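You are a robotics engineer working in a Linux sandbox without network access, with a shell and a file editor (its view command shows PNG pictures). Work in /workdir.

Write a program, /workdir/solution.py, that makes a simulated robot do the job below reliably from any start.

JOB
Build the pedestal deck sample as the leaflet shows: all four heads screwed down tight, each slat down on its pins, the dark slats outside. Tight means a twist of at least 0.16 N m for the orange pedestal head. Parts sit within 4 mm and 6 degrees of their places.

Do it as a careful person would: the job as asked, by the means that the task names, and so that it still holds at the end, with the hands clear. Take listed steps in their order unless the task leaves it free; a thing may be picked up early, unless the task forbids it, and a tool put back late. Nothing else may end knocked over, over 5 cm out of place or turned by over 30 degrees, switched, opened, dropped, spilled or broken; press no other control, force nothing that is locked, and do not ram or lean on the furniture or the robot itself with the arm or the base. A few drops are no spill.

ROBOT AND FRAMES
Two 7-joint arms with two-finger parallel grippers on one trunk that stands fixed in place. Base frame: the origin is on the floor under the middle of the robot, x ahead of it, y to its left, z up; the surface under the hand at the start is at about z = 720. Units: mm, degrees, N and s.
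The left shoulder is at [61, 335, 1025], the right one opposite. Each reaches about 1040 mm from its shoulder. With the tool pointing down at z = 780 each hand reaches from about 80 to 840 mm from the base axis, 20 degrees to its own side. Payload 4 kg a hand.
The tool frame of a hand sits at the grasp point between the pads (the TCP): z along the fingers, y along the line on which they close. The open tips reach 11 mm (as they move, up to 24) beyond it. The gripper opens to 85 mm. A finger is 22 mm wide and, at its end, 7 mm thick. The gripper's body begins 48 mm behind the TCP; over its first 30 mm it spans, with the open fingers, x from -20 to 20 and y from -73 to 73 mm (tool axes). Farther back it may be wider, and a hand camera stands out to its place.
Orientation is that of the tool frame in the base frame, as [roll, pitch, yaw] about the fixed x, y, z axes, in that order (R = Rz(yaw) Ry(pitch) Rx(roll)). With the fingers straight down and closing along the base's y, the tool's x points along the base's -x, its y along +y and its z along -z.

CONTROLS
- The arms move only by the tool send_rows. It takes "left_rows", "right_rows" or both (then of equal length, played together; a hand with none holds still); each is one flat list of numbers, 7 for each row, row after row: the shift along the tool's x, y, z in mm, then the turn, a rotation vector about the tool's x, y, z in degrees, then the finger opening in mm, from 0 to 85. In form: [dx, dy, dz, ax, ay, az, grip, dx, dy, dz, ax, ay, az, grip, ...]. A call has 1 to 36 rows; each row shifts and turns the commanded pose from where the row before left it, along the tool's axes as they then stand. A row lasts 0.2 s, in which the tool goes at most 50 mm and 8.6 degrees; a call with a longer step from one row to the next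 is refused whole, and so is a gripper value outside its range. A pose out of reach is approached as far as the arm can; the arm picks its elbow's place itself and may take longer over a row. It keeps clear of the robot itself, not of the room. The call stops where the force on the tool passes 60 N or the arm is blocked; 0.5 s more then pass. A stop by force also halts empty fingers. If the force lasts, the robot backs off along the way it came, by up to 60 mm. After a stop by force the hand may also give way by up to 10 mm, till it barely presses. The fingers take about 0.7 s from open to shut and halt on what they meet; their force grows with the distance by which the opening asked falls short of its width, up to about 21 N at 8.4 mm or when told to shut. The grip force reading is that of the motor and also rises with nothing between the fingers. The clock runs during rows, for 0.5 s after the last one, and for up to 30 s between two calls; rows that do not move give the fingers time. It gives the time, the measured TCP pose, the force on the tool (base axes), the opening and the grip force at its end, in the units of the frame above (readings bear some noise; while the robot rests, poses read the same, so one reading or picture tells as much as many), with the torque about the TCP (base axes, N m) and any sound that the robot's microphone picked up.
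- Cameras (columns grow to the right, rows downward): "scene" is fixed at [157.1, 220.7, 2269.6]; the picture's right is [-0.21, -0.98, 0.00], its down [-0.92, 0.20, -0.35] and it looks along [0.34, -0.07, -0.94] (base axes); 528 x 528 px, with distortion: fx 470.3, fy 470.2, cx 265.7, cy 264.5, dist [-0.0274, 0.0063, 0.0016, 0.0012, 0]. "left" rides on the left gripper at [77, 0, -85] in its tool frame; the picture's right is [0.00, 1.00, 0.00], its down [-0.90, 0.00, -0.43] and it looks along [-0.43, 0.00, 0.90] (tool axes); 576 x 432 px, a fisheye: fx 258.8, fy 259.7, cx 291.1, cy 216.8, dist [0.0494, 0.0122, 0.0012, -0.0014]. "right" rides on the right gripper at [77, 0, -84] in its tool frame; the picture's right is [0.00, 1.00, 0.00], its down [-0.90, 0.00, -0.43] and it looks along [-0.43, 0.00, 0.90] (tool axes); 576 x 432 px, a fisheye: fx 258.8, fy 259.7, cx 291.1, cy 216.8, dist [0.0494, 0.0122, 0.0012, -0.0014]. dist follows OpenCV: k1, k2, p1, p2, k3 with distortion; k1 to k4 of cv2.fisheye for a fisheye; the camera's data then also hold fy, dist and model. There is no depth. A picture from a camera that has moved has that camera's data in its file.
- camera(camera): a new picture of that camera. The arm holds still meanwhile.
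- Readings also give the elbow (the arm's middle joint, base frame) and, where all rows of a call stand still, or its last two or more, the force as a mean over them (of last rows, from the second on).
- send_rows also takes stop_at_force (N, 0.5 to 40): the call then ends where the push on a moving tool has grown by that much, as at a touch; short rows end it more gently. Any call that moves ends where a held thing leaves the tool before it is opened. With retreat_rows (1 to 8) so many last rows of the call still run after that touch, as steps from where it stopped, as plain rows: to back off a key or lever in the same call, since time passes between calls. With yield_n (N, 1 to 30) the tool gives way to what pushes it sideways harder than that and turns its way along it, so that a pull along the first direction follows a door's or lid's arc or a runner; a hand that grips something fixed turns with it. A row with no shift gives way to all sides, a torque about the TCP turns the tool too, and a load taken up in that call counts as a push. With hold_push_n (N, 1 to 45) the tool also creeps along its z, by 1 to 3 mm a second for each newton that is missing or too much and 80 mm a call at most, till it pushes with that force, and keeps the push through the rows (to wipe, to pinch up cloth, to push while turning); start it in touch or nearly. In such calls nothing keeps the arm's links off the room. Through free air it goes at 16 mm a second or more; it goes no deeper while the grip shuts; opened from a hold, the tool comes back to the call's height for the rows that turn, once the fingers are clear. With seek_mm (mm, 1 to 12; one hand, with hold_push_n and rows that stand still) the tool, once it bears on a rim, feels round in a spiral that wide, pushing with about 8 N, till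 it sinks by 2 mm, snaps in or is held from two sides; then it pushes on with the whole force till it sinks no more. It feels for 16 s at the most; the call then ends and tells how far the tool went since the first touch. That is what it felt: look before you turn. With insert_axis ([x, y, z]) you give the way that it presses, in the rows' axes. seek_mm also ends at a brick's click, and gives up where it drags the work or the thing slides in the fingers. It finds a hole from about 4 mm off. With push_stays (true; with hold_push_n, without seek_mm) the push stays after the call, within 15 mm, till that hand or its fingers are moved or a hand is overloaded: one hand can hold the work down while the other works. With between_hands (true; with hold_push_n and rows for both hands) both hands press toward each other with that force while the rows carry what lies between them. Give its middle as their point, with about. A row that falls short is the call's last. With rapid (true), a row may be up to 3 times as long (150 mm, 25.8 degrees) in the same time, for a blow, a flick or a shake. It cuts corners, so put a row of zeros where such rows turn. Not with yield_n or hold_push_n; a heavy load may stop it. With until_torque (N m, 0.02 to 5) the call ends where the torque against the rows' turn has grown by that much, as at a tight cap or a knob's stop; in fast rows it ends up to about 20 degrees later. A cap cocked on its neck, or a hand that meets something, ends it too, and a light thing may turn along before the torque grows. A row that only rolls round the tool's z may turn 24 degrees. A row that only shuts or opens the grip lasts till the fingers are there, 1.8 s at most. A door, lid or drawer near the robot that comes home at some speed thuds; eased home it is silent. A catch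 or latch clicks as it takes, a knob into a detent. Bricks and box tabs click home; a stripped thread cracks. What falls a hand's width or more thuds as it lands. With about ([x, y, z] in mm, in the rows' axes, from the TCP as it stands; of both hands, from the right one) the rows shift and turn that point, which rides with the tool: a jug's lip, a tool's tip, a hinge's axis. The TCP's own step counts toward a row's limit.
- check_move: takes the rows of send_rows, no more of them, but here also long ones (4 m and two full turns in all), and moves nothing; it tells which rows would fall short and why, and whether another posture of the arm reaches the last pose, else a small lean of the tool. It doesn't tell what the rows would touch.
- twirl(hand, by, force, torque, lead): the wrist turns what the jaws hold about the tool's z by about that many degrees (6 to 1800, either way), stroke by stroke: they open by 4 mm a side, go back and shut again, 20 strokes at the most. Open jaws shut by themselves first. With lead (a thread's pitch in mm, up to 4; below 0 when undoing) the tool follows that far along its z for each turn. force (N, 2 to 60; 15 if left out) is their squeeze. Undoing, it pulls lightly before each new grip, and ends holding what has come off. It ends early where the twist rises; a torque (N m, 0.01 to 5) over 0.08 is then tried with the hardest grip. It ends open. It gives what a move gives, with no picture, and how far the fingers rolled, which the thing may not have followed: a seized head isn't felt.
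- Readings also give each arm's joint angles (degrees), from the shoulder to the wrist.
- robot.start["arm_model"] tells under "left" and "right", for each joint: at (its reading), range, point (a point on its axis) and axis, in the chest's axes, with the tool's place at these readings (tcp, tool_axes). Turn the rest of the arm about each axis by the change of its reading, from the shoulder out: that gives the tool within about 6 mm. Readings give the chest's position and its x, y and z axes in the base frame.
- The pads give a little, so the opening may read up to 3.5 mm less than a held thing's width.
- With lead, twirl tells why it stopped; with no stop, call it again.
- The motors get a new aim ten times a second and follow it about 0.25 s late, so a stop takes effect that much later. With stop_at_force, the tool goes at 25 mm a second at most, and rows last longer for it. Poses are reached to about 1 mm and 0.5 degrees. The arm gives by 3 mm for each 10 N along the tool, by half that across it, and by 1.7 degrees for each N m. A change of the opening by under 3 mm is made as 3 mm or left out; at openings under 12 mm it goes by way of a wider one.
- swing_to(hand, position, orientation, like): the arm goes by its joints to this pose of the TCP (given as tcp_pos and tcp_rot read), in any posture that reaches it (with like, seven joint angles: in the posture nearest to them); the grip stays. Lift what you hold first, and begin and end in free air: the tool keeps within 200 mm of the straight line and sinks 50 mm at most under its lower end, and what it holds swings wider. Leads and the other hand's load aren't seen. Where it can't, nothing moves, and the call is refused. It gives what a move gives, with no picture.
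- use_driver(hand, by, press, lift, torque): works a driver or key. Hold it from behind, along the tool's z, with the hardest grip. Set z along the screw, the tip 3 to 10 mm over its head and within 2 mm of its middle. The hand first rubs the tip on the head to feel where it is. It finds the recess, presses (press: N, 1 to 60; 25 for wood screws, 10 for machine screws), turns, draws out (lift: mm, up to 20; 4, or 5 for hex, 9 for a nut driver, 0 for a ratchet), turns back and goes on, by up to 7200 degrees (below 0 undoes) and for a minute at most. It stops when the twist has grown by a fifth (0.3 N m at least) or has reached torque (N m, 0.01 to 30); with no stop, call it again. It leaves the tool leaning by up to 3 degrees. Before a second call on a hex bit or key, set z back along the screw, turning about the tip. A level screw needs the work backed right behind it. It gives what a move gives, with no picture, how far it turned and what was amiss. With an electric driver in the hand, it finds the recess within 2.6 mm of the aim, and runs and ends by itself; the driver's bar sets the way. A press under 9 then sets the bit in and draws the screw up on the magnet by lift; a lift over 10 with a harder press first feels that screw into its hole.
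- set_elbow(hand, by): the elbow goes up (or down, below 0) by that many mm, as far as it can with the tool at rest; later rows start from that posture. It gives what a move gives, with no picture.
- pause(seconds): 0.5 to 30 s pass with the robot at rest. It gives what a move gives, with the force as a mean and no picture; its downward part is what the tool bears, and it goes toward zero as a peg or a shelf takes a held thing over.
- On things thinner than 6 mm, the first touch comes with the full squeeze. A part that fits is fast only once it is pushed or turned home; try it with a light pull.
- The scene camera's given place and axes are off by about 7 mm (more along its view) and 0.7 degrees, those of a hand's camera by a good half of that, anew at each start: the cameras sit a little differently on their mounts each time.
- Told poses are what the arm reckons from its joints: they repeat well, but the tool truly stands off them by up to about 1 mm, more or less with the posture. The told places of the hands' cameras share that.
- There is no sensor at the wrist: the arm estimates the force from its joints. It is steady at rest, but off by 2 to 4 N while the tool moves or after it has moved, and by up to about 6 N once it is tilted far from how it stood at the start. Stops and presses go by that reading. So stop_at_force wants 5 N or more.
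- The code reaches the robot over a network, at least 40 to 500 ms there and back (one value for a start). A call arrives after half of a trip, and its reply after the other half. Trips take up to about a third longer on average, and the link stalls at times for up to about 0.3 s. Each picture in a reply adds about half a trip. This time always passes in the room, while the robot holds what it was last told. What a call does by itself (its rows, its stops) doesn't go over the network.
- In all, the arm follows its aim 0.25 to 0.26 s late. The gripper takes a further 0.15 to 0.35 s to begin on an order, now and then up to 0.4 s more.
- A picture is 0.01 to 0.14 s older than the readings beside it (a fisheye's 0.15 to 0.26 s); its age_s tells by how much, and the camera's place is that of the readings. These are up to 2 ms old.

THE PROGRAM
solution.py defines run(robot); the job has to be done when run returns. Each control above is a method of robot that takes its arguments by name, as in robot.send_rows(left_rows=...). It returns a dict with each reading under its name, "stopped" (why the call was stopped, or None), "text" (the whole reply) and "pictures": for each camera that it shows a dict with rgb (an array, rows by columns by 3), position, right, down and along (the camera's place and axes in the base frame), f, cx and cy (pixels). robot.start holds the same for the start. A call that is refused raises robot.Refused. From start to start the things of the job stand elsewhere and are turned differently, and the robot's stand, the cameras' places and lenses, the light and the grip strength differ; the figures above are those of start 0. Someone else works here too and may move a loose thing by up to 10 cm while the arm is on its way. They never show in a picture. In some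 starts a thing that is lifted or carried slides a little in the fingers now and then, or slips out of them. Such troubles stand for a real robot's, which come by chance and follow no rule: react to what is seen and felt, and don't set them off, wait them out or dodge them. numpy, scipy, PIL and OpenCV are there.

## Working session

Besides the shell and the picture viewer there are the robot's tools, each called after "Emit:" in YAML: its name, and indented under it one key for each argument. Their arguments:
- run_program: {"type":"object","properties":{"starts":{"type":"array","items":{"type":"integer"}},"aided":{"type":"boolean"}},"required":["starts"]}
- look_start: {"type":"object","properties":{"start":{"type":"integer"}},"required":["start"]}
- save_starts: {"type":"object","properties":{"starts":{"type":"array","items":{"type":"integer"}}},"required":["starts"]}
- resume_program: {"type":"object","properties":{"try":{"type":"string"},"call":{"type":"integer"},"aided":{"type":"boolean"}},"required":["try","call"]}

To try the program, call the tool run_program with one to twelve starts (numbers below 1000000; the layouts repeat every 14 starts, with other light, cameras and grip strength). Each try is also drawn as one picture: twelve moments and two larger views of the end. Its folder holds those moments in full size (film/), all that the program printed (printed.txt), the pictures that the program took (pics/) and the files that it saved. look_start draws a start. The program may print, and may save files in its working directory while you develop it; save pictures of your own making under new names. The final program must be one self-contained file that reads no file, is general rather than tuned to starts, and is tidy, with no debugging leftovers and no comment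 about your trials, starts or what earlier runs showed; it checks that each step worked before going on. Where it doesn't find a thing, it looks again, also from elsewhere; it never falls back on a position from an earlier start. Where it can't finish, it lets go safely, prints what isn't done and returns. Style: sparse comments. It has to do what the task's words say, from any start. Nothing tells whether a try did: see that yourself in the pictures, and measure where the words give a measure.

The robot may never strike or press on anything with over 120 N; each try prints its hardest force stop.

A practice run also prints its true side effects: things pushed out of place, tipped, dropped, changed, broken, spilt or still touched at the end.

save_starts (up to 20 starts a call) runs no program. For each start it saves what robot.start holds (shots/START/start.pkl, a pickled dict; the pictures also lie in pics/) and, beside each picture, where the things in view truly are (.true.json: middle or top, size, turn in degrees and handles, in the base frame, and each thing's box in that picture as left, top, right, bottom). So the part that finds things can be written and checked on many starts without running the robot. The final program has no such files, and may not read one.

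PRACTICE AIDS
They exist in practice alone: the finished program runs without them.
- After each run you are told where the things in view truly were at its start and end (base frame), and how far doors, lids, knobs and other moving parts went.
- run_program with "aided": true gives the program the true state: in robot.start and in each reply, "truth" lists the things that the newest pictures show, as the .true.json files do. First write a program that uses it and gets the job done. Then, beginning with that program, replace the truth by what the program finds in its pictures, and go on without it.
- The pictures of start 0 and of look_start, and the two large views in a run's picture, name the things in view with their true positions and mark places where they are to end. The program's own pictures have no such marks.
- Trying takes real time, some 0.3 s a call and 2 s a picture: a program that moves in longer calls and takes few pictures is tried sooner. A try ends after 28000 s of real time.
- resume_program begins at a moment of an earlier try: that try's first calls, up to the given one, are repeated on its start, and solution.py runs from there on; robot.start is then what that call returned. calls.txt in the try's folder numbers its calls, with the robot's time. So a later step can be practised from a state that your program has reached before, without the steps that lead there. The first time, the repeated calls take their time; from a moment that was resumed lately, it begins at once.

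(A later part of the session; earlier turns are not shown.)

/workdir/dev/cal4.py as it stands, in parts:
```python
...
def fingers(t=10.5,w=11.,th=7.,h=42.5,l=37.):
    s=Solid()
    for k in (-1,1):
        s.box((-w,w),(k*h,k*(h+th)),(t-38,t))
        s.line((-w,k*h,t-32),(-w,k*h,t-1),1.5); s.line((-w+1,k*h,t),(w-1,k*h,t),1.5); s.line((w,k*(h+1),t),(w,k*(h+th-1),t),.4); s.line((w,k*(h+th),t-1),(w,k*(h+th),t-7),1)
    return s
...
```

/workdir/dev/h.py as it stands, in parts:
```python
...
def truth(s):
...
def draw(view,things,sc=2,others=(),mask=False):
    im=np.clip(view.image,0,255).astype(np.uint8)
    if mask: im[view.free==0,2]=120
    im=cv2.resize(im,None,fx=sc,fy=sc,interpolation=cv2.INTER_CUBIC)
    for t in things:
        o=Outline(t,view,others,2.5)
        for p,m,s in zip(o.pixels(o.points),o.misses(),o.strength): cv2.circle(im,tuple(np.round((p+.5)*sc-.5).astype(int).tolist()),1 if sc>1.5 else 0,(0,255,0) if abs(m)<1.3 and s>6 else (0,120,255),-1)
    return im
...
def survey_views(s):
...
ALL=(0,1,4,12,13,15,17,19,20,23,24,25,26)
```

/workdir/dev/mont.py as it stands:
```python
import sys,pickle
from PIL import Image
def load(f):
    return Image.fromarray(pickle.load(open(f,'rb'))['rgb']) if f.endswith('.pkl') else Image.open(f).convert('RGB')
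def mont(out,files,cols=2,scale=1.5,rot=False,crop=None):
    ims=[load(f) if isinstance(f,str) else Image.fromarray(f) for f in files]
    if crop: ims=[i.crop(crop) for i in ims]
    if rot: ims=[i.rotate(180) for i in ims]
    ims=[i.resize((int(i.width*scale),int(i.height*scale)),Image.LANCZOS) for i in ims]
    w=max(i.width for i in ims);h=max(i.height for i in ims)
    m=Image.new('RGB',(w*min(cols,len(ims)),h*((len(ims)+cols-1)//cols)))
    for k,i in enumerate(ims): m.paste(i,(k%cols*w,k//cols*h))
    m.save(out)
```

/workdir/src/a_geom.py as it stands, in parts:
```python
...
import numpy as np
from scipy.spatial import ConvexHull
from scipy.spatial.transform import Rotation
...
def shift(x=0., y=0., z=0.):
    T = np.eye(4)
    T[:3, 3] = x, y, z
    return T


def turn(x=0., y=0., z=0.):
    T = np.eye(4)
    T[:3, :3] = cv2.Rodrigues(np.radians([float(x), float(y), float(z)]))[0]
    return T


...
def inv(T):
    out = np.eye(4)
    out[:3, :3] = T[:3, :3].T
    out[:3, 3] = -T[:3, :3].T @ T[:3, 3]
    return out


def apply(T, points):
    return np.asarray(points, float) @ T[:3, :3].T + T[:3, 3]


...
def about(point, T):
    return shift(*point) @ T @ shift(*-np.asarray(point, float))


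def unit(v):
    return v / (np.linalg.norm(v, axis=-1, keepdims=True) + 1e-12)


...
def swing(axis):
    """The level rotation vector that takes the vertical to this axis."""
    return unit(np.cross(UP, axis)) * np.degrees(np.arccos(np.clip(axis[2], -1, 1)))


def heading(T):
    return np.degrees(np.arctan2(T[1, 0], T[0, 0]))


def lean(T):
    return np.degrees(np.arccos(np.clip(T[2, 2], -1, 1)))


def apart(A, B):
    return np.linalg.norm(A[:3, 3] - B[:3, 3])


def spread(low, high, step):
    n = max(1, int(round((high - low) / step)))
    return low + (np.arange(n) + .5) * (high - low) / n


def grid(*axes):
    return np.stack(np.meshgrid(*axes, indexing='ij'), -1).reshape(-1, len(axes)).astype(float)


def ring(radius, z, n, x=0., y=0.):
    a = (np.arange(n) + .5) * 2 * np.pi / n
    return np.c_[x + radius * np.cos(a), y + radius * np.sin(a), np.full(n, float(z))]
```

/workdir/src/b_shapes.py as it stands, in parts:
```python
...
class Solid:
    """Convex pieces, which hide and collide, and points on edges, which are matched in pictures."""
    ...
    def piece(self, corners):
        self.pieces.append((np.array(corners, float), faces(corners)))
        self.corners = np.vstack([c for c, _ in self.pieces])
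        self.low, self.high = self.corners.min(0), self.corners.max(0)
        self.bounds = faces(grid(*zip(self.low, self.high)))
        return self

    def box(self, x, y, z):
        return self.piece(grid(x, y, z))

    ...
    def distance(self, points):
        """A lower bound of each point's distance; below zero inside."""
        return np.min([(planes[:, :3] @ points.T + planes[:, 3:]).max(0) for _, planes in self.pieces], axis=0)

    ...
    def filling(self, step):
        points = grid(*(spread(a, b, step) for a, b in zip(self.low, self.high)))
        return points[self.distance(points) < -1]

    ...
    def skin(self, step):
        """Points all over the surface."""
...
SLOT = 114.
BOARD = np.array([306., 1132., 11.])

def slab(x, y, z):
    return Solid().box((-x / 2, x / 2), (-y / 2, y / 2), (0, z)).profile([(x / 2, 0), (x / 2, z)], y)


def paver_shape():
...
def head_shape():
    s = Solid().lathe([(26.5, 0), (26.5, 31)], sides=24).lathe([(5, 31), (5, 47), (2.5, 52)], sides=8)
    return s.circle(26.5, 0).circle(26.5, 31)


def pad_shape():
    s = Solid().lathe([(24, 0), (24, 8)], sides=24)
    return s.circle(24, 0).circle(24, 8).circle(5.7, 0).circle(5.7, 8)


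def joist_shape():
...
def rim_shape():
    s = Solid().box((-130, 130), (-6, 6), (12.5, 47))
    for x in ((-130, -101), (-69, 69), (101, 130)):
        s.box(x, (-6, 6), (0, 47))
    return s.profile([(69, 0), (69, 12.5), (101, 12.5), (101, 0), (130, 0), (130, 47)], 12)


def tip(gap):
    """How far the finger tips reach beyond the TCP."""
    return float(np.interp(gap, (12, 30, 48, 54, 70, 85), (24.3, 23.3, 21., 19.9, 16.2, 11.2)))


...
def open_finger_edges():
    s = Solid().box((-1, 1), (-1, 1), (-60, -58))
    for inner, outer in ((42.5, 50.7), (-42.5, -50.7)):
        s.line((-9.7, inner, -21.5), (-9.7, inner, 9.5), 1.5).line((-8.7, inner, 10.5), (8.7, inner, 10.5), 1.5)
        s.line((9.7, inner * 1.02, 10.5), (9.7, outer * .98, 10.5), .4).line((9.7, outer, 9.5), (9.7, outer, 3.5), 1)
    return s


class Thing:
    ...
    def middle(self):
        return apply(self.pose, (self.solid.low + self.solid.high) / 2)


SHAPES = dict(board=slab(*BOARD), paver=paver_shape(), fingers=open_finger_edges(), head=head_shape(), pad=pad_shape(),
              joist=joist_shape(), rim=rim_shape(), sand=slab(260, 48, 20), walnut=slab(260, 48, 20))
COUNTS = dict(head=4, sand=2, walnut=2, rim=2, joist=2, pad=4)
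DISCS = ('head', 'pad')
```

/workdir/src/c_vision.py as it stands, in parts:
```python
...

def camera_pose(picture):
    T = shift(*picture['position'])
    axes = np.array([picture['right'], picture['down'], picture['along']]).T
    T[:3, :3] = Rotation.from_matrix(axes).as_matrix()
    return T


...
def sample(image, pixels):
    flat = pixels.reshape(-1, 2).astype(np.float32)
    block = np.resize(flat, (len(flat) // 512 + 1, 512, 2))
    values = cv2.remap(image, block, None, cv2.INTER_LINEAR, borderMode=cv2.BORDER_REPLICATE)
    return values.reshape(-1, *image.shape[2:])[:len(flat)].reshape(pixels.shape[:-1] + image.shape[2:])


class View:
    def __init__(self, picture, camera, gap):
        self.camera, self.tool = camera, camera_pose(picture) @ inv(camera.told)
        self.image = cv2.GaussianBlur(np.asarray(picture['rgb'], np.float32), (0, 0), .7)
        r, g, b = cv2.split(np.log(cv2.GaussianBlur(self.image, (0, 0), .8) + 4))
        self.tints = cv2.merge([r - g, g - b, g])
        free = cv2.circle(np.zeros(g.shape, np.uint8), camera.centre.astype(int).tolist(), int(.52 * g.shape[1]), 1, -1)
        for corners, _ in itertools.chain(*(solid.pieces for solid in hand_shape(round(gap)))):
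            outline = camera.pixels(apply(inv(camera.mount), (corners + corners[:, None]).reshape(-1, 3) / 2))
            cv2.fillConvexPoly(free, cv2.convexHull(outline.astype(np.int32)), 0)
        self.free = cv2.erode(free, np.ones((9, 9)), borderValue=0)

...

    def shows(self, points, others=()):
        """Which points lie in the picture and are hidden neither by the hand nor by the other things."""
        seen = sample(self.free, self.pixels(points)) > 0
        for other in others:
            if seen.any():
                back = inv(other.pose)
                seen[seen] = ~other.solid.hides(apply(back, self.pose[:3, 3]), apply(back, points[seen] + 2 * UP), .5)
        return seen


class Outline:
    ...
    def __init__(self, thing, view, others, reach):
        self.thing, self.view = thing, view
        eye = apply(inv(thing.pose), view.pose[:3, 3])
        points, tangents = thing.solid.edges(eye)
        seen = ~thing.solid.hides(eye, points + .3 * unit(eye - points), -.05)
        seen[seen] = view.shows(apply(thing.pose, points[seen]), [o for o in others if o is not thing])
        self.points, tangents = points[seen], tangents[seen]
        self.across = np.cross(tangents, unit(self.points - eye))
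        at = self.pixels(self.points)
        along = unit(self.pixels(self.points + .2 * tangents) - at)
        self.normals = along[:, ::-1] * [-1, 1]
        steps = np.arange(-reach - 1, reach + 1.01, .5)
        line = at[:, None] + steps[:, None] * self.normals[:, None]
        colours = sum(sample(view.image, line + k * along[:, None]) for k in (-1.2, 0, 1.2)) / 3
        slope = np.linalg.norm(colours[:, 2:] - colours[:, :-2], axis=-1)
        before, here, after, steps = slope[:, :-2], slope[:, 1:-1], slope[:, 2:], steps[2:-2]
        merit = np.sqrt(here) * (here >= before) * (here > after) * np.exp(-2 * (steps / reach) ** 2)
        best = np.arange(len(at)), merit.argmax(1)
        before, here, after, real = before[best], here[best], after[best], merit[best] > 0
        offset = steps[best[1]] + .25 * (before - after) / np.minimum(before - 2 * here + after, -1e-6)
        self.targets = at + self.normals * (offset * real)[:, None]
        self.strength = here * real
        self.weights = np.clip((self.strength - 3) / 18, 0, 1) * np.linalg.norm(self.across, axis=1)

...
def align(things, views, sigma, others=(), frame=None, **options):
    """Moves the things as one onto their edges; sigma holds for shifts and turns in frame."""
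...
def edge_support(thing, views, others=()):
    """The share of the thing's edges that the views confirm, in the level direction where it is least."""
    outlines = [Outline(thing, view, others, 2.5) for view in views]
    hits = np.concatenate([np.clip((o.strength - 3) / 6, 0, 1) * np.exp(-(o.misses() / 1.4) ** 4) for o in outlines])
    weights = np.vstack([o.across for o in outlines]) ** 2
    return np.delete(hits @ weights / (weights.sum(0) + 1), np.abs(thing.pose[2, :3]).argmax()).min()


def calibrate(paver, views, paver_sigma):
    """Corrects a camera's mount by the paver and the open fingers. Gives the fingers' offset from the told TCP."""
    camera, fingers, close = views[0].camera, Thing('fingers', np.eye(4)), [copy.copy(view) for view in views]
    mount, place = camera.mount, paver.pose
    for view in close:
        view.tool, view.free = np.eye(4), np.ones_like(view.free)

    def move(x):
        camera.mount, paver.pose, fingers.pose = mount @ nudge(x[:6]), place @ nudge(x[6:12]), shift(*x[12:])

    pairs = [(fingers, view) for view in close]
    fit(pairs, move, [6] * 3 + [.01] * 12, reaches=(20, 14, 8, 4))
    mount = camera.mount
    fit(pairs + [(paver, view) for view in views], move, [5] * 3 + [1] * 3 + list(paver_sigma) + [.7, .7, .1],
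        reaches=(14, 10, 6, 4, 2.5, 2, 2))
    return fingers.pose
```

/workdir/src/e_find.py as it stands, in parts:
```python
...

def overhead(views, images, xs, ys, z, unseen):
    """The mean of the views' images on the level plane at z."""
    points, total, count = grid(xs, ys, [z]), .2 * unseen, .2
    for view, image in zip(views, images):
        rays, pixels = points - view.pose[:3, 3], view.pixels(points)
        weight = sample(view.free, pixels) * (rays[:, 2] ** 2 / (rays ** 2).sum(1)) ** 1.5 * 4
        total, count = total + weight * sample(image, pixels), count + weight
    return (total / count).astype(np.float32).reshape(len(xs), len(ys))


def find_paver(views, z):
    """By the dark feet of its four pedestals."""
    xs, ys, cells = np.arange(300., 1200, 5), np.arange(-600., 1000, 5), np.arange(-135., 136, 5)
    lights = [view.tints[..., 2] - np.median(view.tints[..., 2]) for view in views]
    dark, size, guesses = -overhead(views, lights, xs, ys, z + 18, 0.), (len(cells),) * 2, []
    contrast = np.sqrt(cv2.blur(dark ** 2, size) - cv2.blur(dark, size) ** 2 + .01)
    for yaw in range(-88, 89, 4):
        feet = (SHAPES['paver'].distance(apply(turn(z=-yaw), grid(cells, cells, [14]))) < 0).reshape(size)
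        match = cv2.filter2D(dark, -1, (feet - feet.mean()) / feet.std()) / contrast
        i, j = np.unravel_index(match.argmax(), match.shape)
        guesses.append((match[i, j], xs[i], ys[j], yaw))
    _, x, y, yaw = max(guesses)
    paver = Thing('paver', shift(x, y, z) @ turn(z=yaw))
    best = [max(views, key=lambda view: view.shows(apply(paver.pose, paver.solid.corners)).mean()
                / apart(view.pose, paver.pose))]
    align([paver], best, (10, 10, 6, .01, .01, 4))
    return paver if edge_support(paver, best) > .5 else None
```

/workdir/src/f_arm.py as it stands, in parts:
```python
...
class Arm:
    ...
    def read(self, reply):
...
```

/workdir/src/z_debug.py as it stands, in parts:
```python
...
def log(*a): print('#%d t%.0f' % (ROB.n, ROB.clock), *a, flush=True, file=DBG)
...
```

```bash
cd /workdir && python3 - <<'E'
s=open('src/b_shapes.py').read()
s=s.replace("[306., 1132., 11.]","[309.5, 1136., 11.]")
s=s.replace('''def tip(gap):''','''def surroundings():
    """Room kept free round the board: the next bench and what stands on it, the leaflet, the walls."""
    s = Solid().box((-400, 400), (-900, -640), (0, 142)).box((-330, 400), (-900, -695), (0, 335))
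    s.piece([(x, y, z) for y in (165, 600) for x, z in ((172, 0), (172, 10), (322, 272), (400, 272), (400, 0))])
    return s.box((-400, 400), (648, 800), (0, 700)).box((375, 450), (-900, 800), (0, 700))


def tip(gap):''')
s=s.replace('''SHAPES = dict(board=slab(*BOARD), paver=paver_shape(), fingers=open_finger_edges(), head=head_shape(), pad=pad_shape(),
              joist=joist_shape(), rim=rim_shape(), sand=slab(260, 48, 20), walnut=slab(260, 48, 20))''','''SHAPES = dict(board=slab(*BOARD), room=surroundings(), paver=paver_shape(), fingers=open_finger_edges(),
              head=head_shape(), pad=pad_shape(), joist=joist_shape(), rim=rim_shape(),
              sand=slab(260, 48, 20), walnut=slab(260, 48, 20))''')
s=s.replace("return apply(self.pose, (self.solid.low + self.solid.high) / 2)","return apply(self.pose, self.solid.filling(4.).mean(0))")
open('src/b_shapes.py','w').write(s)
s=open('src/a_geom.py').read()
s=s.replace("import ConvexHull","import ConvexHull, cKDTree")
open('src/a_geom.py','w').write(s)
s=open('src/c_vision.py').read()
s=s.replace('''def camera_pose(''','''# Each material from glare to shade, as log red/green, log green/blue and log green, less those of the plywood.
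TINTS = dict(board=[(-.02, -.04, .25), (.03, .04, -.3), (.09, .1, -.9), (.11, .14, -1.3)],
             table=[(.22, -.29, -.6), (.46, -.19, -1.03), (.58, -.12, -1.5), (.55, .05, -2.)],
             head=[(.3, -.05, -.15), (.5, .4, -.54), (.62, .9, -.92), (.8, 1.3, -1.4), (.62, .6, -1.5)],
             pad=[(-.18, -.36, -.8), (-.14, -.31, -1.15), (-.09, -.22, -1.5), (0, -.1, -2.4)],
             joist=[(-.24, -.43, .7), (-.12, -.28, -.15), (-.09, -.22, -.65), (-.01, -.11, -.64)],
             rim=[(-.13, -.21, .5), (-.1, -.16, .03), (-.07, -.12, -.45), (-.04, -.06, -.7)],
             sand=[(.06, -.02, .1), (.12, .11, -.33), (.16, .21, -.63), (.33, .58, -1.83)],
             walnut=[(-.01, -.25, -.6), (.12, -.05, -1.08), (.19, .11, -1.52), (.36, .35, -2.35)])
TINT_LOW, TINT_STEP, TINT_BINS = np.array([-.5, -.7, -3.2]), np.array([.02, .03, .15]), np.array([75, 75, 30])


@functools.lru_cache(None)
def tint_odds():
    bins, likeness = TINT_LOW + (grid(*map(np.arange, TINT_BINS)) + .5) * TINT_STEP, {}
    for kind, knots in TINTS.items():
        scale = np.array([.025, .04, .25]) * (2 if kind == 'head' else 1)
        curve = np.vstack([np.linspace(a, b, 12) for a, b in zip(knots, knots[1:])])
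        likeness[kind] = (1 + cKDTree(curve / scale).query(bins / scale)[0] ** 2 / 4) ** -4
    total = sum(likeness.values()) + .001
    return {kind: (value / total).astype(np.float32) for kind, value in likeness.items()}


def camera_pose(''')
s=s.replace('''    def shows(self, points, others=()):''','''    def looks_like(self, kind, points):
        """How likely the colour seen at each point is that of this kind of thing."""
        bins = (sample(self.tints, self.pixels(points)) - self.camera.plywood - TINT_LOW) / TINT_STEP
        return tint_odds()[kind][np.ravel_multi_index(bins.astype(int).T, TINT_BINS, mode='clip')]

    def shows(self, points, others=()):''')
s=s.replace('''def calibrate(''','''def colour_support(thing, views, others=()):
    points = apply(thing.pose, thing.solid.filling(4.))
    points = points[points[:, 2] >= np.percentile(points[:, 2], 80) - .5]
    odds = np.concatenate([view.looks_like(thing.kind, points[view.shows(points, [o for o in others if o is not thing])])
                           for view in views])
    return odds.sum() / (len(odds) + 2)


def support(thing, views, others=()):
    """From 0 to 1: how well the views bear out that the thing is where it is thought to be."""
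    return edge_support(thing, views, others) * min(1., colour_support(thing, views, others) / .5)


def calibrate(''')
s=s.replace('''    return fingers.pose
''','''    return fingers.pose


def learn_plywood(paver, views):
    def tints(points):
        return np.vstack([sample(view.tints, view.pixels(points[view.shows(points, [paver])])) for view in views])

    guess = np.median(tints(apply(paver.pose, grid(spread(-100, 100, 5), spread(-130, 130, 5), [12]))), 0) + (.11, .24, .35)
    around = tints(apply(paver.pose, grid(spread(-150, 150, 8), spread(-600, 600, 8), [0])))
    for _ in range(4):
        guess = np.median(np.vstack([guess, around[(np.abs(around - guess) < (.07, .12, .8)).all(1)]]), 0)
    views[0].camera.plywood = guess
''')
open('src/c_vision.py','w').write(s)
s=open('src/e_find.py').read()
s=s.replace('''def overhead(views, images, xs, ys, z, unseen):
    """The mean of the views' images on the level plane at z."""
    points, total, count = grid(xs, ys, [z]), .2 * unseen, .2
    for view, image in zip(views, images):
        rays, pixels = points - view.pose[:3, 3], view.pixels(points)
        weight = sample(view.free, pixels) * (rays[:, 2] ** 2 / (rays ** 2).sum(1)) ** 1.5 * 4
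        total, count = total + weight * sample(image, pixels), count + weight
    return (total / count).astype(np.float32).reshape(len(xs), len(ys))
''','''def overhead(views, value, xs, ys, z, unseen):
    """The mean of value(view, points) over the views, on the level plane at z."""
    points = grid(xs, ys, [z])
    total, count = np.full(len(points), .1 * unseen), np.full(len(points), .1)
    for view in views:
        steep = unit(view.pose[:3, 3] - points)[:, 2]
        seen = steep > .4
        seen[seen] = view.shows(points[seen])
        total[seen] += 4 * steep[seen] ** 3 * value(view, points[seen])
        count[seen] += 4 * steep[seen] ** 3
    return (total / count).astype(np.float32).reshape(len(xs), len(ys))
''')
s=s.replace('''    lights = [view.tints[..., 2] - np.median(view.tints[..., 2]) for view in views]
    dark, size, guesses = -overhead(views, lights, xs, ys, z + 18, 0.), (len(cells),) * 2, []
''','''    dark = overhead(views, lambda v, at: np.median(v.tints[..., 2]) - sample(v.tints, v.pixels(at))[:, 2], xs, ys, z + 18, 0)
    size, guesses = (len(cells),) * 2, []
''')
s=s.replace('''    best = [max(views, key=lambda view: view.shows(apply(paver.pose, paver.solid.corners)).mean()
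                / apart(view.pose, paver.pose))]
''','''    best = best_views(paver, views, 1)
''')
s=s.replace('''def find_paver(''','''def best_views(thing, views, count=4):
    points = apply(thing.pose, thing.solid.points[::5])
    merits = np.array([(view.shows(points) / np.linalg.norm(points - view.pose[:3, 3], axis=1) ** 2).sum() for view in views])
    return [views[i] for i in np.argsort(-merits)[:count] if merits[i] >= .3 * merits.max()]


def find_paver(''')
s+='''def find_board(views, paver):
    board = Thing('board', paver.pose @ shift(z=-BOARD[2]))
    xs, ys = np.arange(-400., 401, 4), np.arange(-900., 901, 4)
    points = apply(paver.pose, grid(xs, ys, [0]))
    wood = np.max([view.looks_like('board', points) * view.shows(points) * (unit(view.pose[:3, 3] - points)[:, 2] > .7)
                   for view in views], 0)
    table = np.max([view.looks_like('table', points) * view.shows(points) for view in views], 0)
    match = cv2.blur((wood - 2 * table + .3).reshape(len(xs), -1), (BOARD[1::-1] / 4).astype(int).tolist())
    i, j = np.unravel_index(match.argmax(), match.shape)
    board.pose = board.pose @ shift(xs[i], ys[j])
    align([board], views, (8, 8, .01, .01, .01, 1), [paver])
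    return board


def stances(kind, tumbled):
    """The ways in which a part can rest on a level surface, each with the turns about the vertical that differ."""
    if kind == 'pad':
        ways = [(0, 1), (90, 180)]
    elif kind == 'head':
        ways = [(0, 1), (90, 360), (139, 360)]
    else:
        ways = [(0, 180), (90, 360), (180, 180)] if kind in ('joist', 'rim') else [(0, 180), (90, 180)]
    for roll, period in ways if tumbled else ways[:1]:
        solid = SHAPES[kind]
        x, y, _ = apply(turn(x=roll), solid.filling(4.).mean(0))
        pose = shift(-x, -y, -apply(turn(x=roll), solid.corners)[:, 2].min()) @ turn(x=roll)
        yield pose, np.arange(0, period, 15 if kind in DISCS else 3)


def guesses(kind, views, xs, ys, level, stance, yaws):
    """Poses at which the colours on two level planes match the part's sections, with their merits."""
    solid, cell = SHAPES[kind], xs[1] - xs[0]
    inner = apply(stance, solid.filling(4.))
    cells = np.arange(-(n := int((np.abs(inner[:, :2]).max() + 14) / cell)), n + 1) * cell
    layers = []
    for z in np.percentile(inner[:, 2], [95] if kind == 'joist' else [5, 95]):
        inside = (solid.distance(apply(inv(stance), grid(cells, cells, [z]))) < 0).astype(np.float32).reshape(len(cells), -1)
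        around = cv2.dilate(inside, cv2.getStructuringElement(cv2.MORPH_ELLIPSE, (9, 9))) - inside
        layers.append((overhead(views, lambda view, at: view.looks_like(kind, at), xs, ys, level + z, .3),
                       inside / inside.sum() - .7 * around / around.sum()))
    matches = np.array([np.mean([cv2.filter2D(odds, -1, cv2.warpAffine(mask, cv2.getRotationMatrix2D((n, n), float(yaw), 1),
                                                                       mask.shape), borderType=cv2.BORDER_CONSTANT)
                                 for odds, mask in layers], 0) for yaw in yaws])
    best = matches.max(0)
    for i, j in np.argwhere((best == cv2.dilate(best, np.ones((13, 13)))) & (best > .15)):
        yield best[i, j], shift(xs[i], ys[j], level) @ turn(z=yaws[matches[:, i, j].argmax()]) @ stance


def overlaps(thing, others):
    points = apply(thing.pose, thing.solid.filling(4.)[::7])
    return any((other.solid.distance(apply(inv(other.pose), points)) < -1.5).mean() > (.4 if other.kind == 'paver' else .15)
               for other in others if other is not thing)


def refine(part, views, others, terrain):
    """Fits the part as it lies, level or tipped over an edge beneath it. Gives the support."""
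    views, results = best_views(part, views), []
    for pose, sigma in [(part.pose, (5, 5, .7, .3, .3, 4))] + [(T, (5, 5, 2, 4, 4, 4)) for T in terrain.tippings(part)]:
        part.pose = pose
        align([part], views, sigma, others, shift(*part.middle))
        results.append((0 if overlaps(part, others) else support(part, views, others) - .02 * bool(results), part.pose))
    merit, part.pose = max(results, key=lambda result: result[0])
    return merit


def seek(kind, count, views, others, low, high, levels, tumbled=False):
    """Up to count parts of a kind, besides the known things, between two corners of the table."""
    xs, ys = (np.arange(a, b, 2.5) for a, b in zip(low[:2], high[:2]))
    ranked = sorted((guess for level in levels for stance in stances(kind, tumbled)
                     for guess in guesses(kind, views, xs, ys, level, *stance)), key=lambda guess: -guess[0])
    terrain, tried, found = Terrain(others), [], []
    for _, pose in ranked:
        part = Thing(kind, pose)
        sure = [other for merit, other in tried if merit > .75 and not tumbled]
        if len(sure) >= count or len(tried) >= count + (14 if tumbled else 5):
            break
        if not overlaps(part, others + sure) and terrain.bears(part):
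            tried.append((refine(part, views, others + sure, terrain), part))
    for merit, part in sorted(tried, key=lambda result: -result[0]):
        if merit > SEEN and len(found) < count and not overlaps(part, found):
            found.append(part)
    return found


'''
s=s.replace('def overhead(','SEEN = .42\n\n\ndef overhead(')
open('src/e_find.py','w').write(s)
E
cat > src/d_terrain.py <<'E'
# ---------------------------------------------------------------- heights

class Terrain:
    """The height of all that stands on the table, in cells of 1 mm."""
    CORNER, SIZE = np.array([150, -800]), np.array([1050, 1850])

    def __init__(self, things):
        self.table = next(thing.pose[2, 3] for thing in things if thing.kind == 'board')
        heights = np.full(self.SIZE, self.table, np.float32)
        for thing in things:
            pose = shift(*-self.CORNER) @ thing.pose
            for corners, planes in thing.solid.pieces:
                corners, planes = apply(pose, corners), planes @ inv(pose)
                low, high = (np.clip(v, 0, self.SIZE).astype(int) for v in (corners.min(0)[:2], corners.max(0)[:2] + 2))
                x, y = np.arange(low[0], high[0], dtype=np.float32)[:, None], np.arange(low[1], high[1], dtype=np.float32)
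                top = np.zeros(high - low, np.float32)
                if top.size:
                    outline = cv2.convexHull(np.round((corners[:, :2] - low)[:, ::-1] * 16).astype(np.int32))
                    cv2.fillConvexPoly(top, outline, corners[:, 2].max(), shift=4)
                    for a, b, c, d in planes[planes[:, 2] > .2].tolist():
                        np.minimum(top, -(a * x + d + b * y) / c, out=top)
                    window = heights[low[0]:high[0], low[1]:high[1]]
                    np.maximum(window, top, out=window)
        self.maps = {0: heights}

    def under(self, points, margin=0):
        if margin not in self.maps:
            self.maps[margin] = cv2.dilate(self.maps[0], np.ones((2 * margin + 1,) * 2))
        cells = np.clip(points[..., :2] - self.CORNER + .5, 0, self.SIZE - 1).astype(int)
        return self.maps[margin][cells[..., 0], cells[..., 1]]

    def rise(self, poses, points, margin):
        """How far each pose must go up for its points to be clear; below zero where there is room to spare."""
        world = points @ poses[:, :3, :3].transpose(0, 2, 1) + poses[:, None, :3, 3]
        return (self.under(world, margin) - world[..., 2]).max(1)

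    def bears(self, part):
        return self.rise(part.pose[None], part.solid.skin(4.), 0)[0] > -14

    def tippings(self, part):
        """Poses in which the part would rest about here, if it does not stay as it is."""
        poses, middle = [part.pose], apply(inv(part.pose), part.middle)
        for bias in np.vstack([ring(0, 0, 1), apply(turn(z=45), ring(8, 0, 4))]):
            pose = part.pose
            for _ in range(4):
                points, pivot = apply(pose, part.solid.skin(3. if part.kind in DISCS else 6.)), apply(pose, middle)
                planes = ConvexHull(np.c_[(points - pivot)[:, :2], self.under(points) - points[:, 2]]).equations
                planes = planes[planes[:, 2] > .7]
                plane = planes[(-(planes[:, :3] @ bias + planes[:, 3]) / planes[:, 2]).argmin()] if len(planes) else None
                if plane is None:
                    break
                pose = shift(z=-plane[3] / plane[2]) @ about(pivot, turn(*swing(plane[:3]))) @ pose
                if plane[2] > .9999:
                    break
            if all(lean(pose @ inv(other)) > 2.5 or apart(pose, other) > 4 for other in poses):
                poses.append(pose)
        return poses[1:]


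E
cat > dev/t2.py <<'E'
exec(open('dev/h.py').read())
_r=refine; LOG=[]
def refine(p,*a):
    m=_r(p,*a); p.merit=m; LOG.append(p); return m
W={}
for s in (map(int,sys.argv[1:]) if sys.argv[1:] else ALL):
    paver,L,Rv,fl,fr=survey_views(s); T=truth(s); t=time.time(); LOG.clear()
    learn_plywood(paver,L); learn_plywood(paver,Rv); board=find_board(L+Rv,paver); things=[board,paver]
    c=apply(board.pose,board.solid.corners); print(s,(inv(paver.pose)@board.pose)[:2,3].round(1),end=' ')
    for k,n in COUNTS.items():
        F=seek(k,n,L+Rv,things,c.min(0)-120,c.max(0)+(220,60,0),[paver.pose[2,3]]); things+=F; e=[]
        for f in F:
            mid=lambda t:apply(t.pose,(t.solid.low+t.solid.high)/2)
            g=min((x for x in T if x.kind==k),key=lambda x:np.linalg.norm(mid(x)-mid(f))); e.append((np.linalg.norm(mid(g)-mid(f)),abs(lean(f.pose)-g.tilt),-f.merit))
        e=np.max(e,0) if e else [0]*3
        print('|%s%s %.1f %.0f° %.2f/%.2f'%(k[:4],'' if len(F)==n else ' MISSING',e[0],e[1],-e[2],max([p.merit for p in LOG if p.kind==k and p not in F and not overlaps(p,F)]+[0])),end='')
    print(' %.0fs'%(time.time()-t)); W[s]=[(t.kind,t.pose) for t in things]
if not sys.argv[1:]: pickle.dump(W,open('dev/worlds.pkl','wb'))
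mont('pics/a.png',[draw(v,things,1.5,things,True) for v in (L[4],L[5],Rv[0],Rv[4])],scale=1)
E
python3 dev/t2.py
```

```text
0 [-19.9  -0.9] |head 1.3 0° 0.78/0.00|sand 2.2 0° 0.58/0.04|waln 1.9 0° 0.85/0.00|rim 1.2 0° 0.73/0.14|jois 0.5 0° 0.73/0.15|pad 1.7 1° 0.84/0.00 12s
1 [-20.3  -1.5] |head 2.1 1° 0.80/0.00|sand MISSING 1.2 0° 0.76/0.42|waln 1.1 0° 0.78/0.00|rim 1.9 1° 0.64/0.11|jois 0.7 0° 0.81/0.15|pad 2.0 6° 0.61/0.18 12s
4 [-20.3  -0.3] |head 3.1 1° 0.68/0.00|sand 1.7 0° 0.55/0.15|waln 1.4 0° 0.75/0.00|rim 1.7 0° 0.76/0.02|jois 2.3 1° 0.64/0.00|pad 3.2 0° 0.72/0.21 12s
12 [-19.8   0.1] |head 1.1 0° 0.80/0.00|sand 3.0 0° 0.74/0.09|waln 2.8 0° 0.78/0.00|rim 2.2 0° 0.79/0.00|jois MISSING 1.7 0° 0.73/0.23|pad 2.7 9° 0.61/0.28 11s
13 [-20.1  -1. ] |head 2.7 0° 0.79/0.00|sand MISSING 0.9 0° 0.55/0.26|waln 2.7 0° 0.72/0.21|rim 1.6 0° 0.79/0.00|jois 1.4 0° 0.71/0.17|pad 4.7 10° 0.64/0.22 11s
15 [-20.   -3.1] |head 4.2 0° 0.69/0.04|sand 2.2 0° 0.55/0.03|waln 2.6 0° 0.69/0.16|rim 3.3 0° 0.74/0.21|jois 1.9 0° 0.57/0.18|pad 2.6 1° 0.73/0.20 12s
17 [-19.9  -3.3] |head 2.2 0° 0.70/0.08|sand 3.0 0° 0.79/0.00|waln 3.0 0° 0.85/0.00|rim 1.8 0° 0.76/0.00|jois 1.7 0° 0.73/0.17|pad 2.4 0° 0.75/0.15 11s
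19 [-20.   -1.3] |head 1.8 1° 0.84/0.00|sand 1.2 0° 0.59/0.10|waln 1.9 0° 0.82/0.00|rim 2.6 1° 0.59/0.18|jois 1.0 0° 0.79/0.00|pad 0.7 0° 0.90/0.00 9s
20 [-20.2  -3.5] |head 1.1 0° 0.72/0.00|sand 1.2 0° 0.65/0.13|waln 1.3 0° 0.81/0.00|rim 1.5 0° 0.70/0.14|jois 1.7 0° 0.73/0.22|pad 1.9 1° 0.64/0.25 12s
23 [-19.9  -1.2] |head 1.0 0° 0.88/0.00|sand MISSING 1.5 0° 0.64/0.33|waln 1.8 0° 0.71/0.19|rim 2.3 1° 0.67/0.16|jois 0.8 0° 0.80/0.00|pad 1.0 0° 0.82/0.00 10s
24 [-20.2  -2.8] |head 1.5 0° 0.84/0.00|sand 1.8 0° 0.64/0.04|waln 1.9 0° 0.85/0.00|rim 1.5 0° 0.70/0.18|jois 1.5 0° 0.83/0.00|pad 1.6 1° 0.71/0.18 11s
25 [-20.3  -1.1] |head 1.7 0° 0.80/0.00|sand 1.8 0° 0.72/0.06|waln 1.9 0° 0.82/0.00|rim 1.4 1° 0.68/0.16|jois 0.9 0° 0.79/0.00|pad 3.4 11° 0.62/0.16 11s
26 [-20.3  -1.1] |head 2.6 0° 0.57/0.00|sand 2.8 0° 0.54/0.02|waln 3.0 0° 0.82/0.00|rim 1.5 0° 0.60/0.14|jois MISSING 1.0 0° 0.66/0.31|pad 2.8 22° 0.42/0.12 12s
```

View /workdir/pics/a.png

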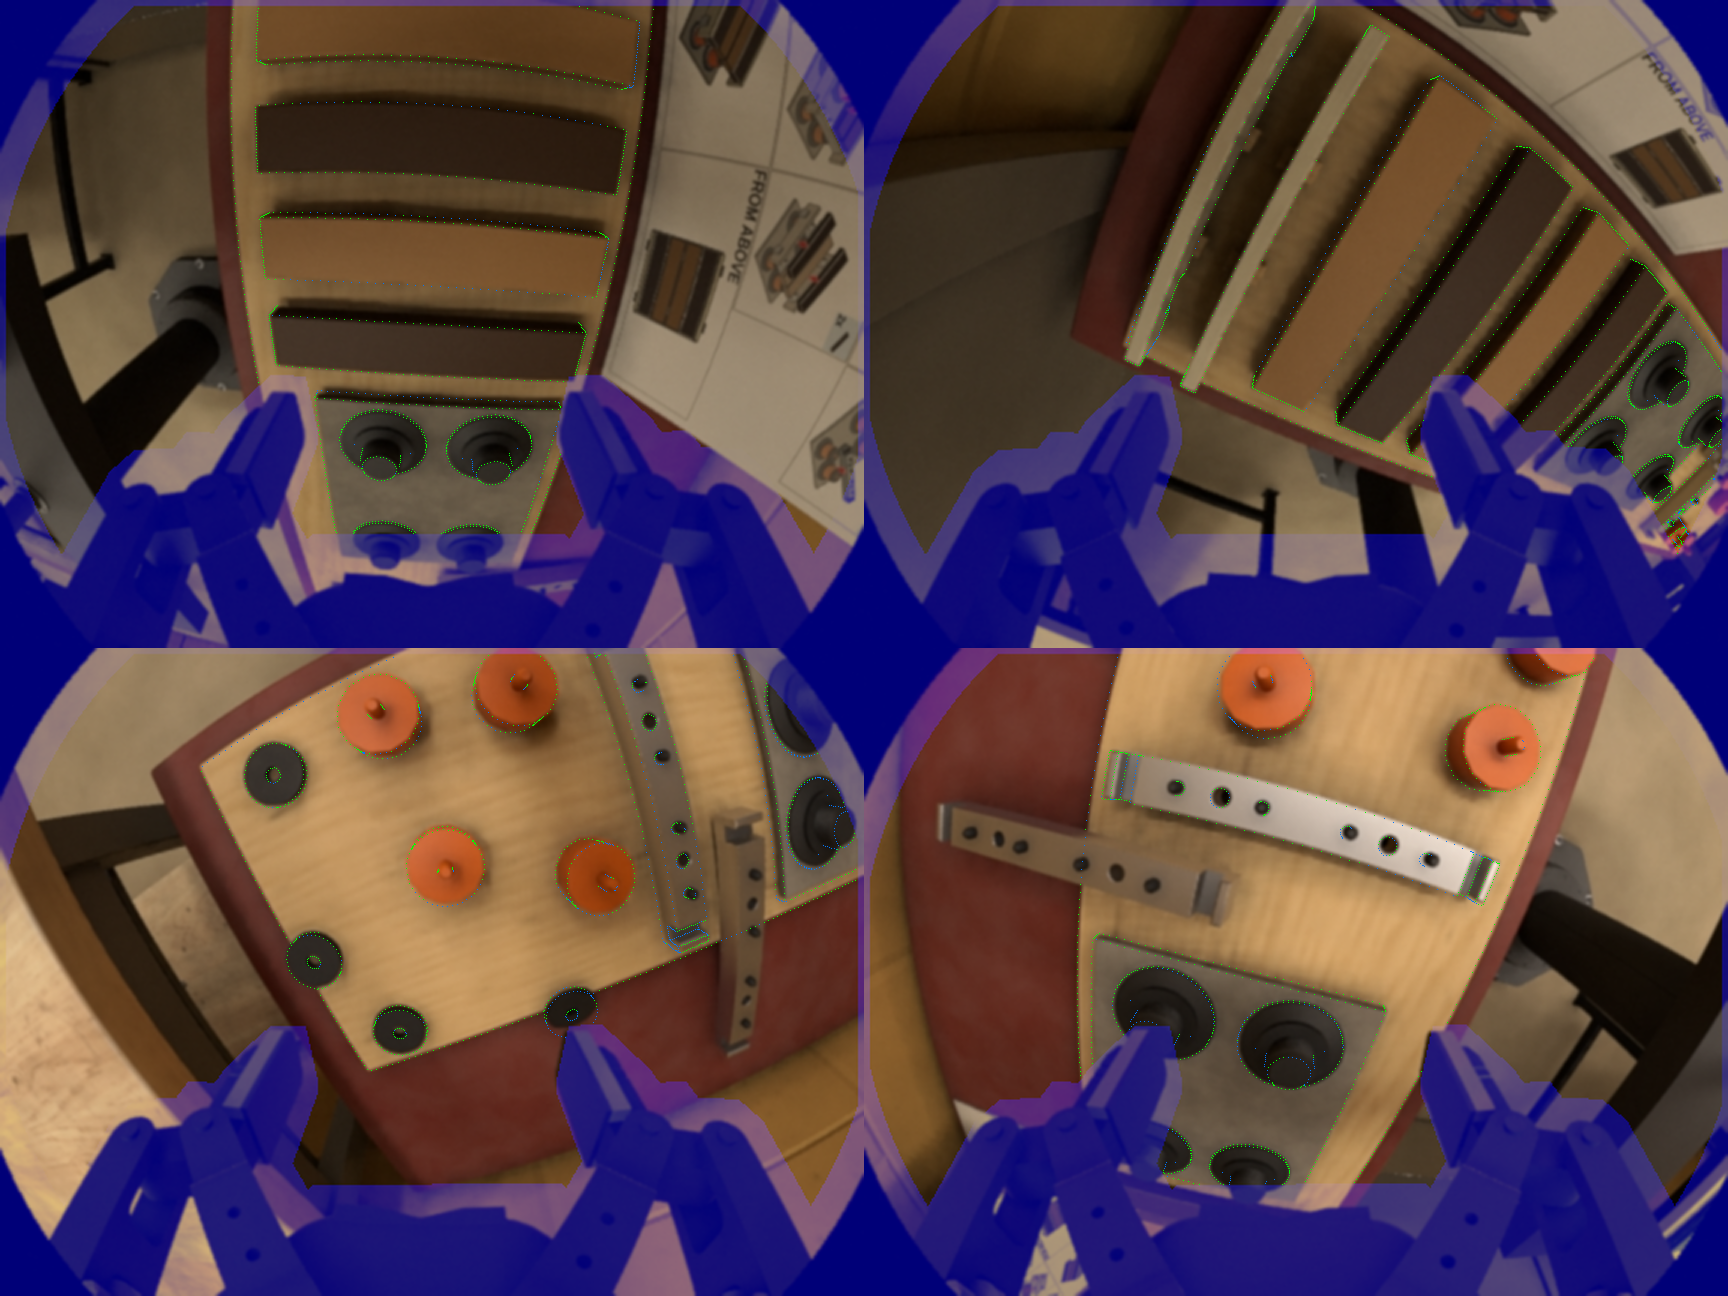

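```bash
cd /workdir && cat > dev/t3.py <<'E'
exec(open('dev/h.py').read())
b=Thing('board',shift(668,182,720)); T=Terrain([b])
for k,x in (('pad',830),('pad',824),('head',840),('joist',833)):
    print(k,[(p[:3,3].round(1).tolist(),round(lean(p),1)) for p in T.tippings(Thing(k,shift(x,-187,731)))])
E
python3 dev/t3.py
```

```text
pad [([828.5, -187.0, 728.9], np.float64(21.8))]
pad [([822.0, -187.0, 731.7], np.float64(29.3))]
head [([836.1, -186.9, 727.3], np.float64(16.0)), ([835.8, -188.1, 728.0], np.float64(17.7))]
joist [([832.0, -187.0, 730.3], np.float64(4.6))]
```

```bash
cd /workdir && python3 - <<'E'
s=open('src/c_vision.py').read()
s=s.replace('''        self.image = cv2.GaussianBlur(np.asarray(picture['rgb'], np.float32), (0, 0), .7)
        r, g, b = cv2.split(np.log(cv2.GaussianBlur(self.image, (0, 0), .8) + 4))
''','''        rgb = cv2.GaussianBlur(np.asarray(picture['rgb'], np.float32), (0, 0), .7)
        self.image = 2.5 * rgb - 1.5 * rgb.mean(2, keepdims=True)
        self.grain = np.percentile(np.linalg.norm(np.diff(self.image[20:260, 90:-90], axis=0), axis=2), 40)
        r, g, b = cv2.split(np.log(cv2.GaussianBlur(rgb, (0, 0), .8) + 4))
''')
s=s.replace('''        self.strength = here * real
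        self.weights = np.clip((self.strength - 3) / 18, 0, 1) * np.linalg.norm(self.across, axis=1)''','''        self.strength = np.maximum(here * real - view.grain, 0) * np.sqrt(150 / (colours.mean((1, 2)) + 15))
        self.weights = np.minimum(self.strength / 24, 1) * np.linalg.norm(self.across, axis=1)''')
s=s.replace("np.clip((o.strength - 3) / 6, 0, 1)","np.clip((o.strength - 2) / 8, 0, 1)")
open('src/c_vision.py','w').write(s)
s=open('dev/h.py').read()
s=s.replace("np.clip(view.image,0,255)","np.clip((view.image+1.5*view.image.mean(2,keepdims=True))/2.5,0,255)")
open('dev/h.py','w').write(s)
E
cat > dev/t3.py <<'E'
exec(open('dev/h.py').read())
W=pickle.load(open('dev/worlds.pkl','rb'))
_a=align
def align(th,views,sigma,others=(),frame=None,**o):
    p=th[0].pose; x=_a(th,views,sigma,others,frame,**o); q=th[0].pose
    print(p[:3,3].round(),round(lean(p)),round(heading(p)),'->',q[:3,3].round(1),round(lean(q),1),round(heading(q),1),len(views),'%.2f %.2f'%(edge_support(th[0],views,others),colour_support(th[0],views,others)),overlaps(th[0],others)); return x
for s,k,c in ((26,'pad',(830,-187)),(26,'joist',(833,-12)),(25,'pad',(681,-395)),(13,'pad',(830,-280))):
    paver,L,Rv,fl,fr=survey_views(s); learn_plywood(paver,L); learn_plywood(paver,Rv); print(s,k,L[0].grain,Rv[0].grain)
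    T=[Thing(*a) for a in W[s] if np.linalg.norm(a[1][:2,3]-c)>30]; r=160 if k=='joist' else 60
    seek(k,1,L+Rv,T,np.array(c)-r,np.array(c)+r,[paver.pose[2,3]])
E
python3 dev/t3.py
```

```text
26 pad 1.156575 1.5152482
[ 830. -187.  730.] 0 0 -> [ 831.  -186.5  730. ] 0.0 0.0 4 0.41 0.67 False
[ 829. -187.  728.] 21 0 -> [ 829.7 -184.6  722.1] 13.1 0.0 4 0.66 0.73 True
26 joist 1.156575 1.5152482
[818. -12. 730.] 0 177 -> [819.9 -13.4 729.4] 0.6 177.3 4 0.31 0.54 False
[817. -12. 731.] 5 177 -> [818.8 -12.6 730. ] 4.4 178.0 4 0.32 0.59 False
[698.  76. 730.] 0 105 -> [700.9  72.9 731. ] 0.3 104.1 4 0.11 0.58 False
[701.  77. 746.] 16 105 -> [701.8  75.3 746.4] 16.4 105.3 4 0.09 0.74 False
[688. 103. 730.] 0 87 -> [689.  104.3 730.8] 0.1 87.3 4 0.05 0.60 False
[689. 103. 746.] 5 87 -> [687.5 100.4 745.3] 0.8 87.2 4 0.06 0.54 False
[689. 104. 746.] 5 87 -> [687.8 100.6 746.1] 1.0 86.9 4 0.06 0.55 False
[778. 133. 730.] 0 0 -> [779.4 132.1 730.3] 0.0 0.0 4 0.08 0.40 False
[777. 120. 763.] 92 -3 -> [780.  119.3 761.9] 89.4 -1.9 4 0.08 0.53 False
[777. 121. 770.] 116 -4 -> [776.2 120.5 772.4] 114.9 -3.9 4 0.04 0.30 False
[775. 132. 749.] 13 0 -> [773.6 129.4 747.3] 15.8 -0.6 4 0.10 0.48 False
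[776. 121. 757.] 65 -7 -> [774.6 120.7 757. ] 65.5 -9.5 4 0.03 0.50 False
[783.  40. 730.] 0 90 -> [784.9  39.5 730.9] 0.1 88.1 4 0.12 0.37 False
[781.  40. 753.] 11 90 -> [781.4  38.5 751.6] 10.1 91.8 4 0.11 0.24 False
[783.  40. 754.] 2 90 -> [788.   39.4 751.8] 6.7 91.3 4 0.12 0.21 False
[710.  20. 730.] 0 105 -> [710.4  20.4 730.4] 0.0 105.4 4 0.11 0.46 False
[716.  21. 757.] 25 104 -> [714.2  21.8 759.7] 22.8 104.4 4 0.11 0.35 False
[709.  19. 757.] 9 105 -> [711.7  17.2 757.6] 10.1 105.4 4 0.08 0.30 False
[717.  21. 757.] 28 104 -> [712.4  21.6 758.4] 21.4 103.4 4 0.12 0.35 False
25 pad 1.6567402 2.6671586
[ 681. -392.  731.] 0 0 -> [ 680.4 -393.5  730.5] 0.0 0.0 4 0.47 0.70 False
[ 681. -391.  729.] 22 0 -> [ 680.3 -392.9  726.2] 21.0 -0.1 4 0.91 0.84 False
13 pad 1.4468501 2.4578059
[ 828. -270.  730.] 0 0 -> [ 829.5 -269.8  729.9] 0.0 0.0 4 0.47 0.62 False
[ 826. -270.  729.] 23 0 -> [ 827.9 -270.2  727. ] 23.5 0.2 4 0.69 0.85 False
```

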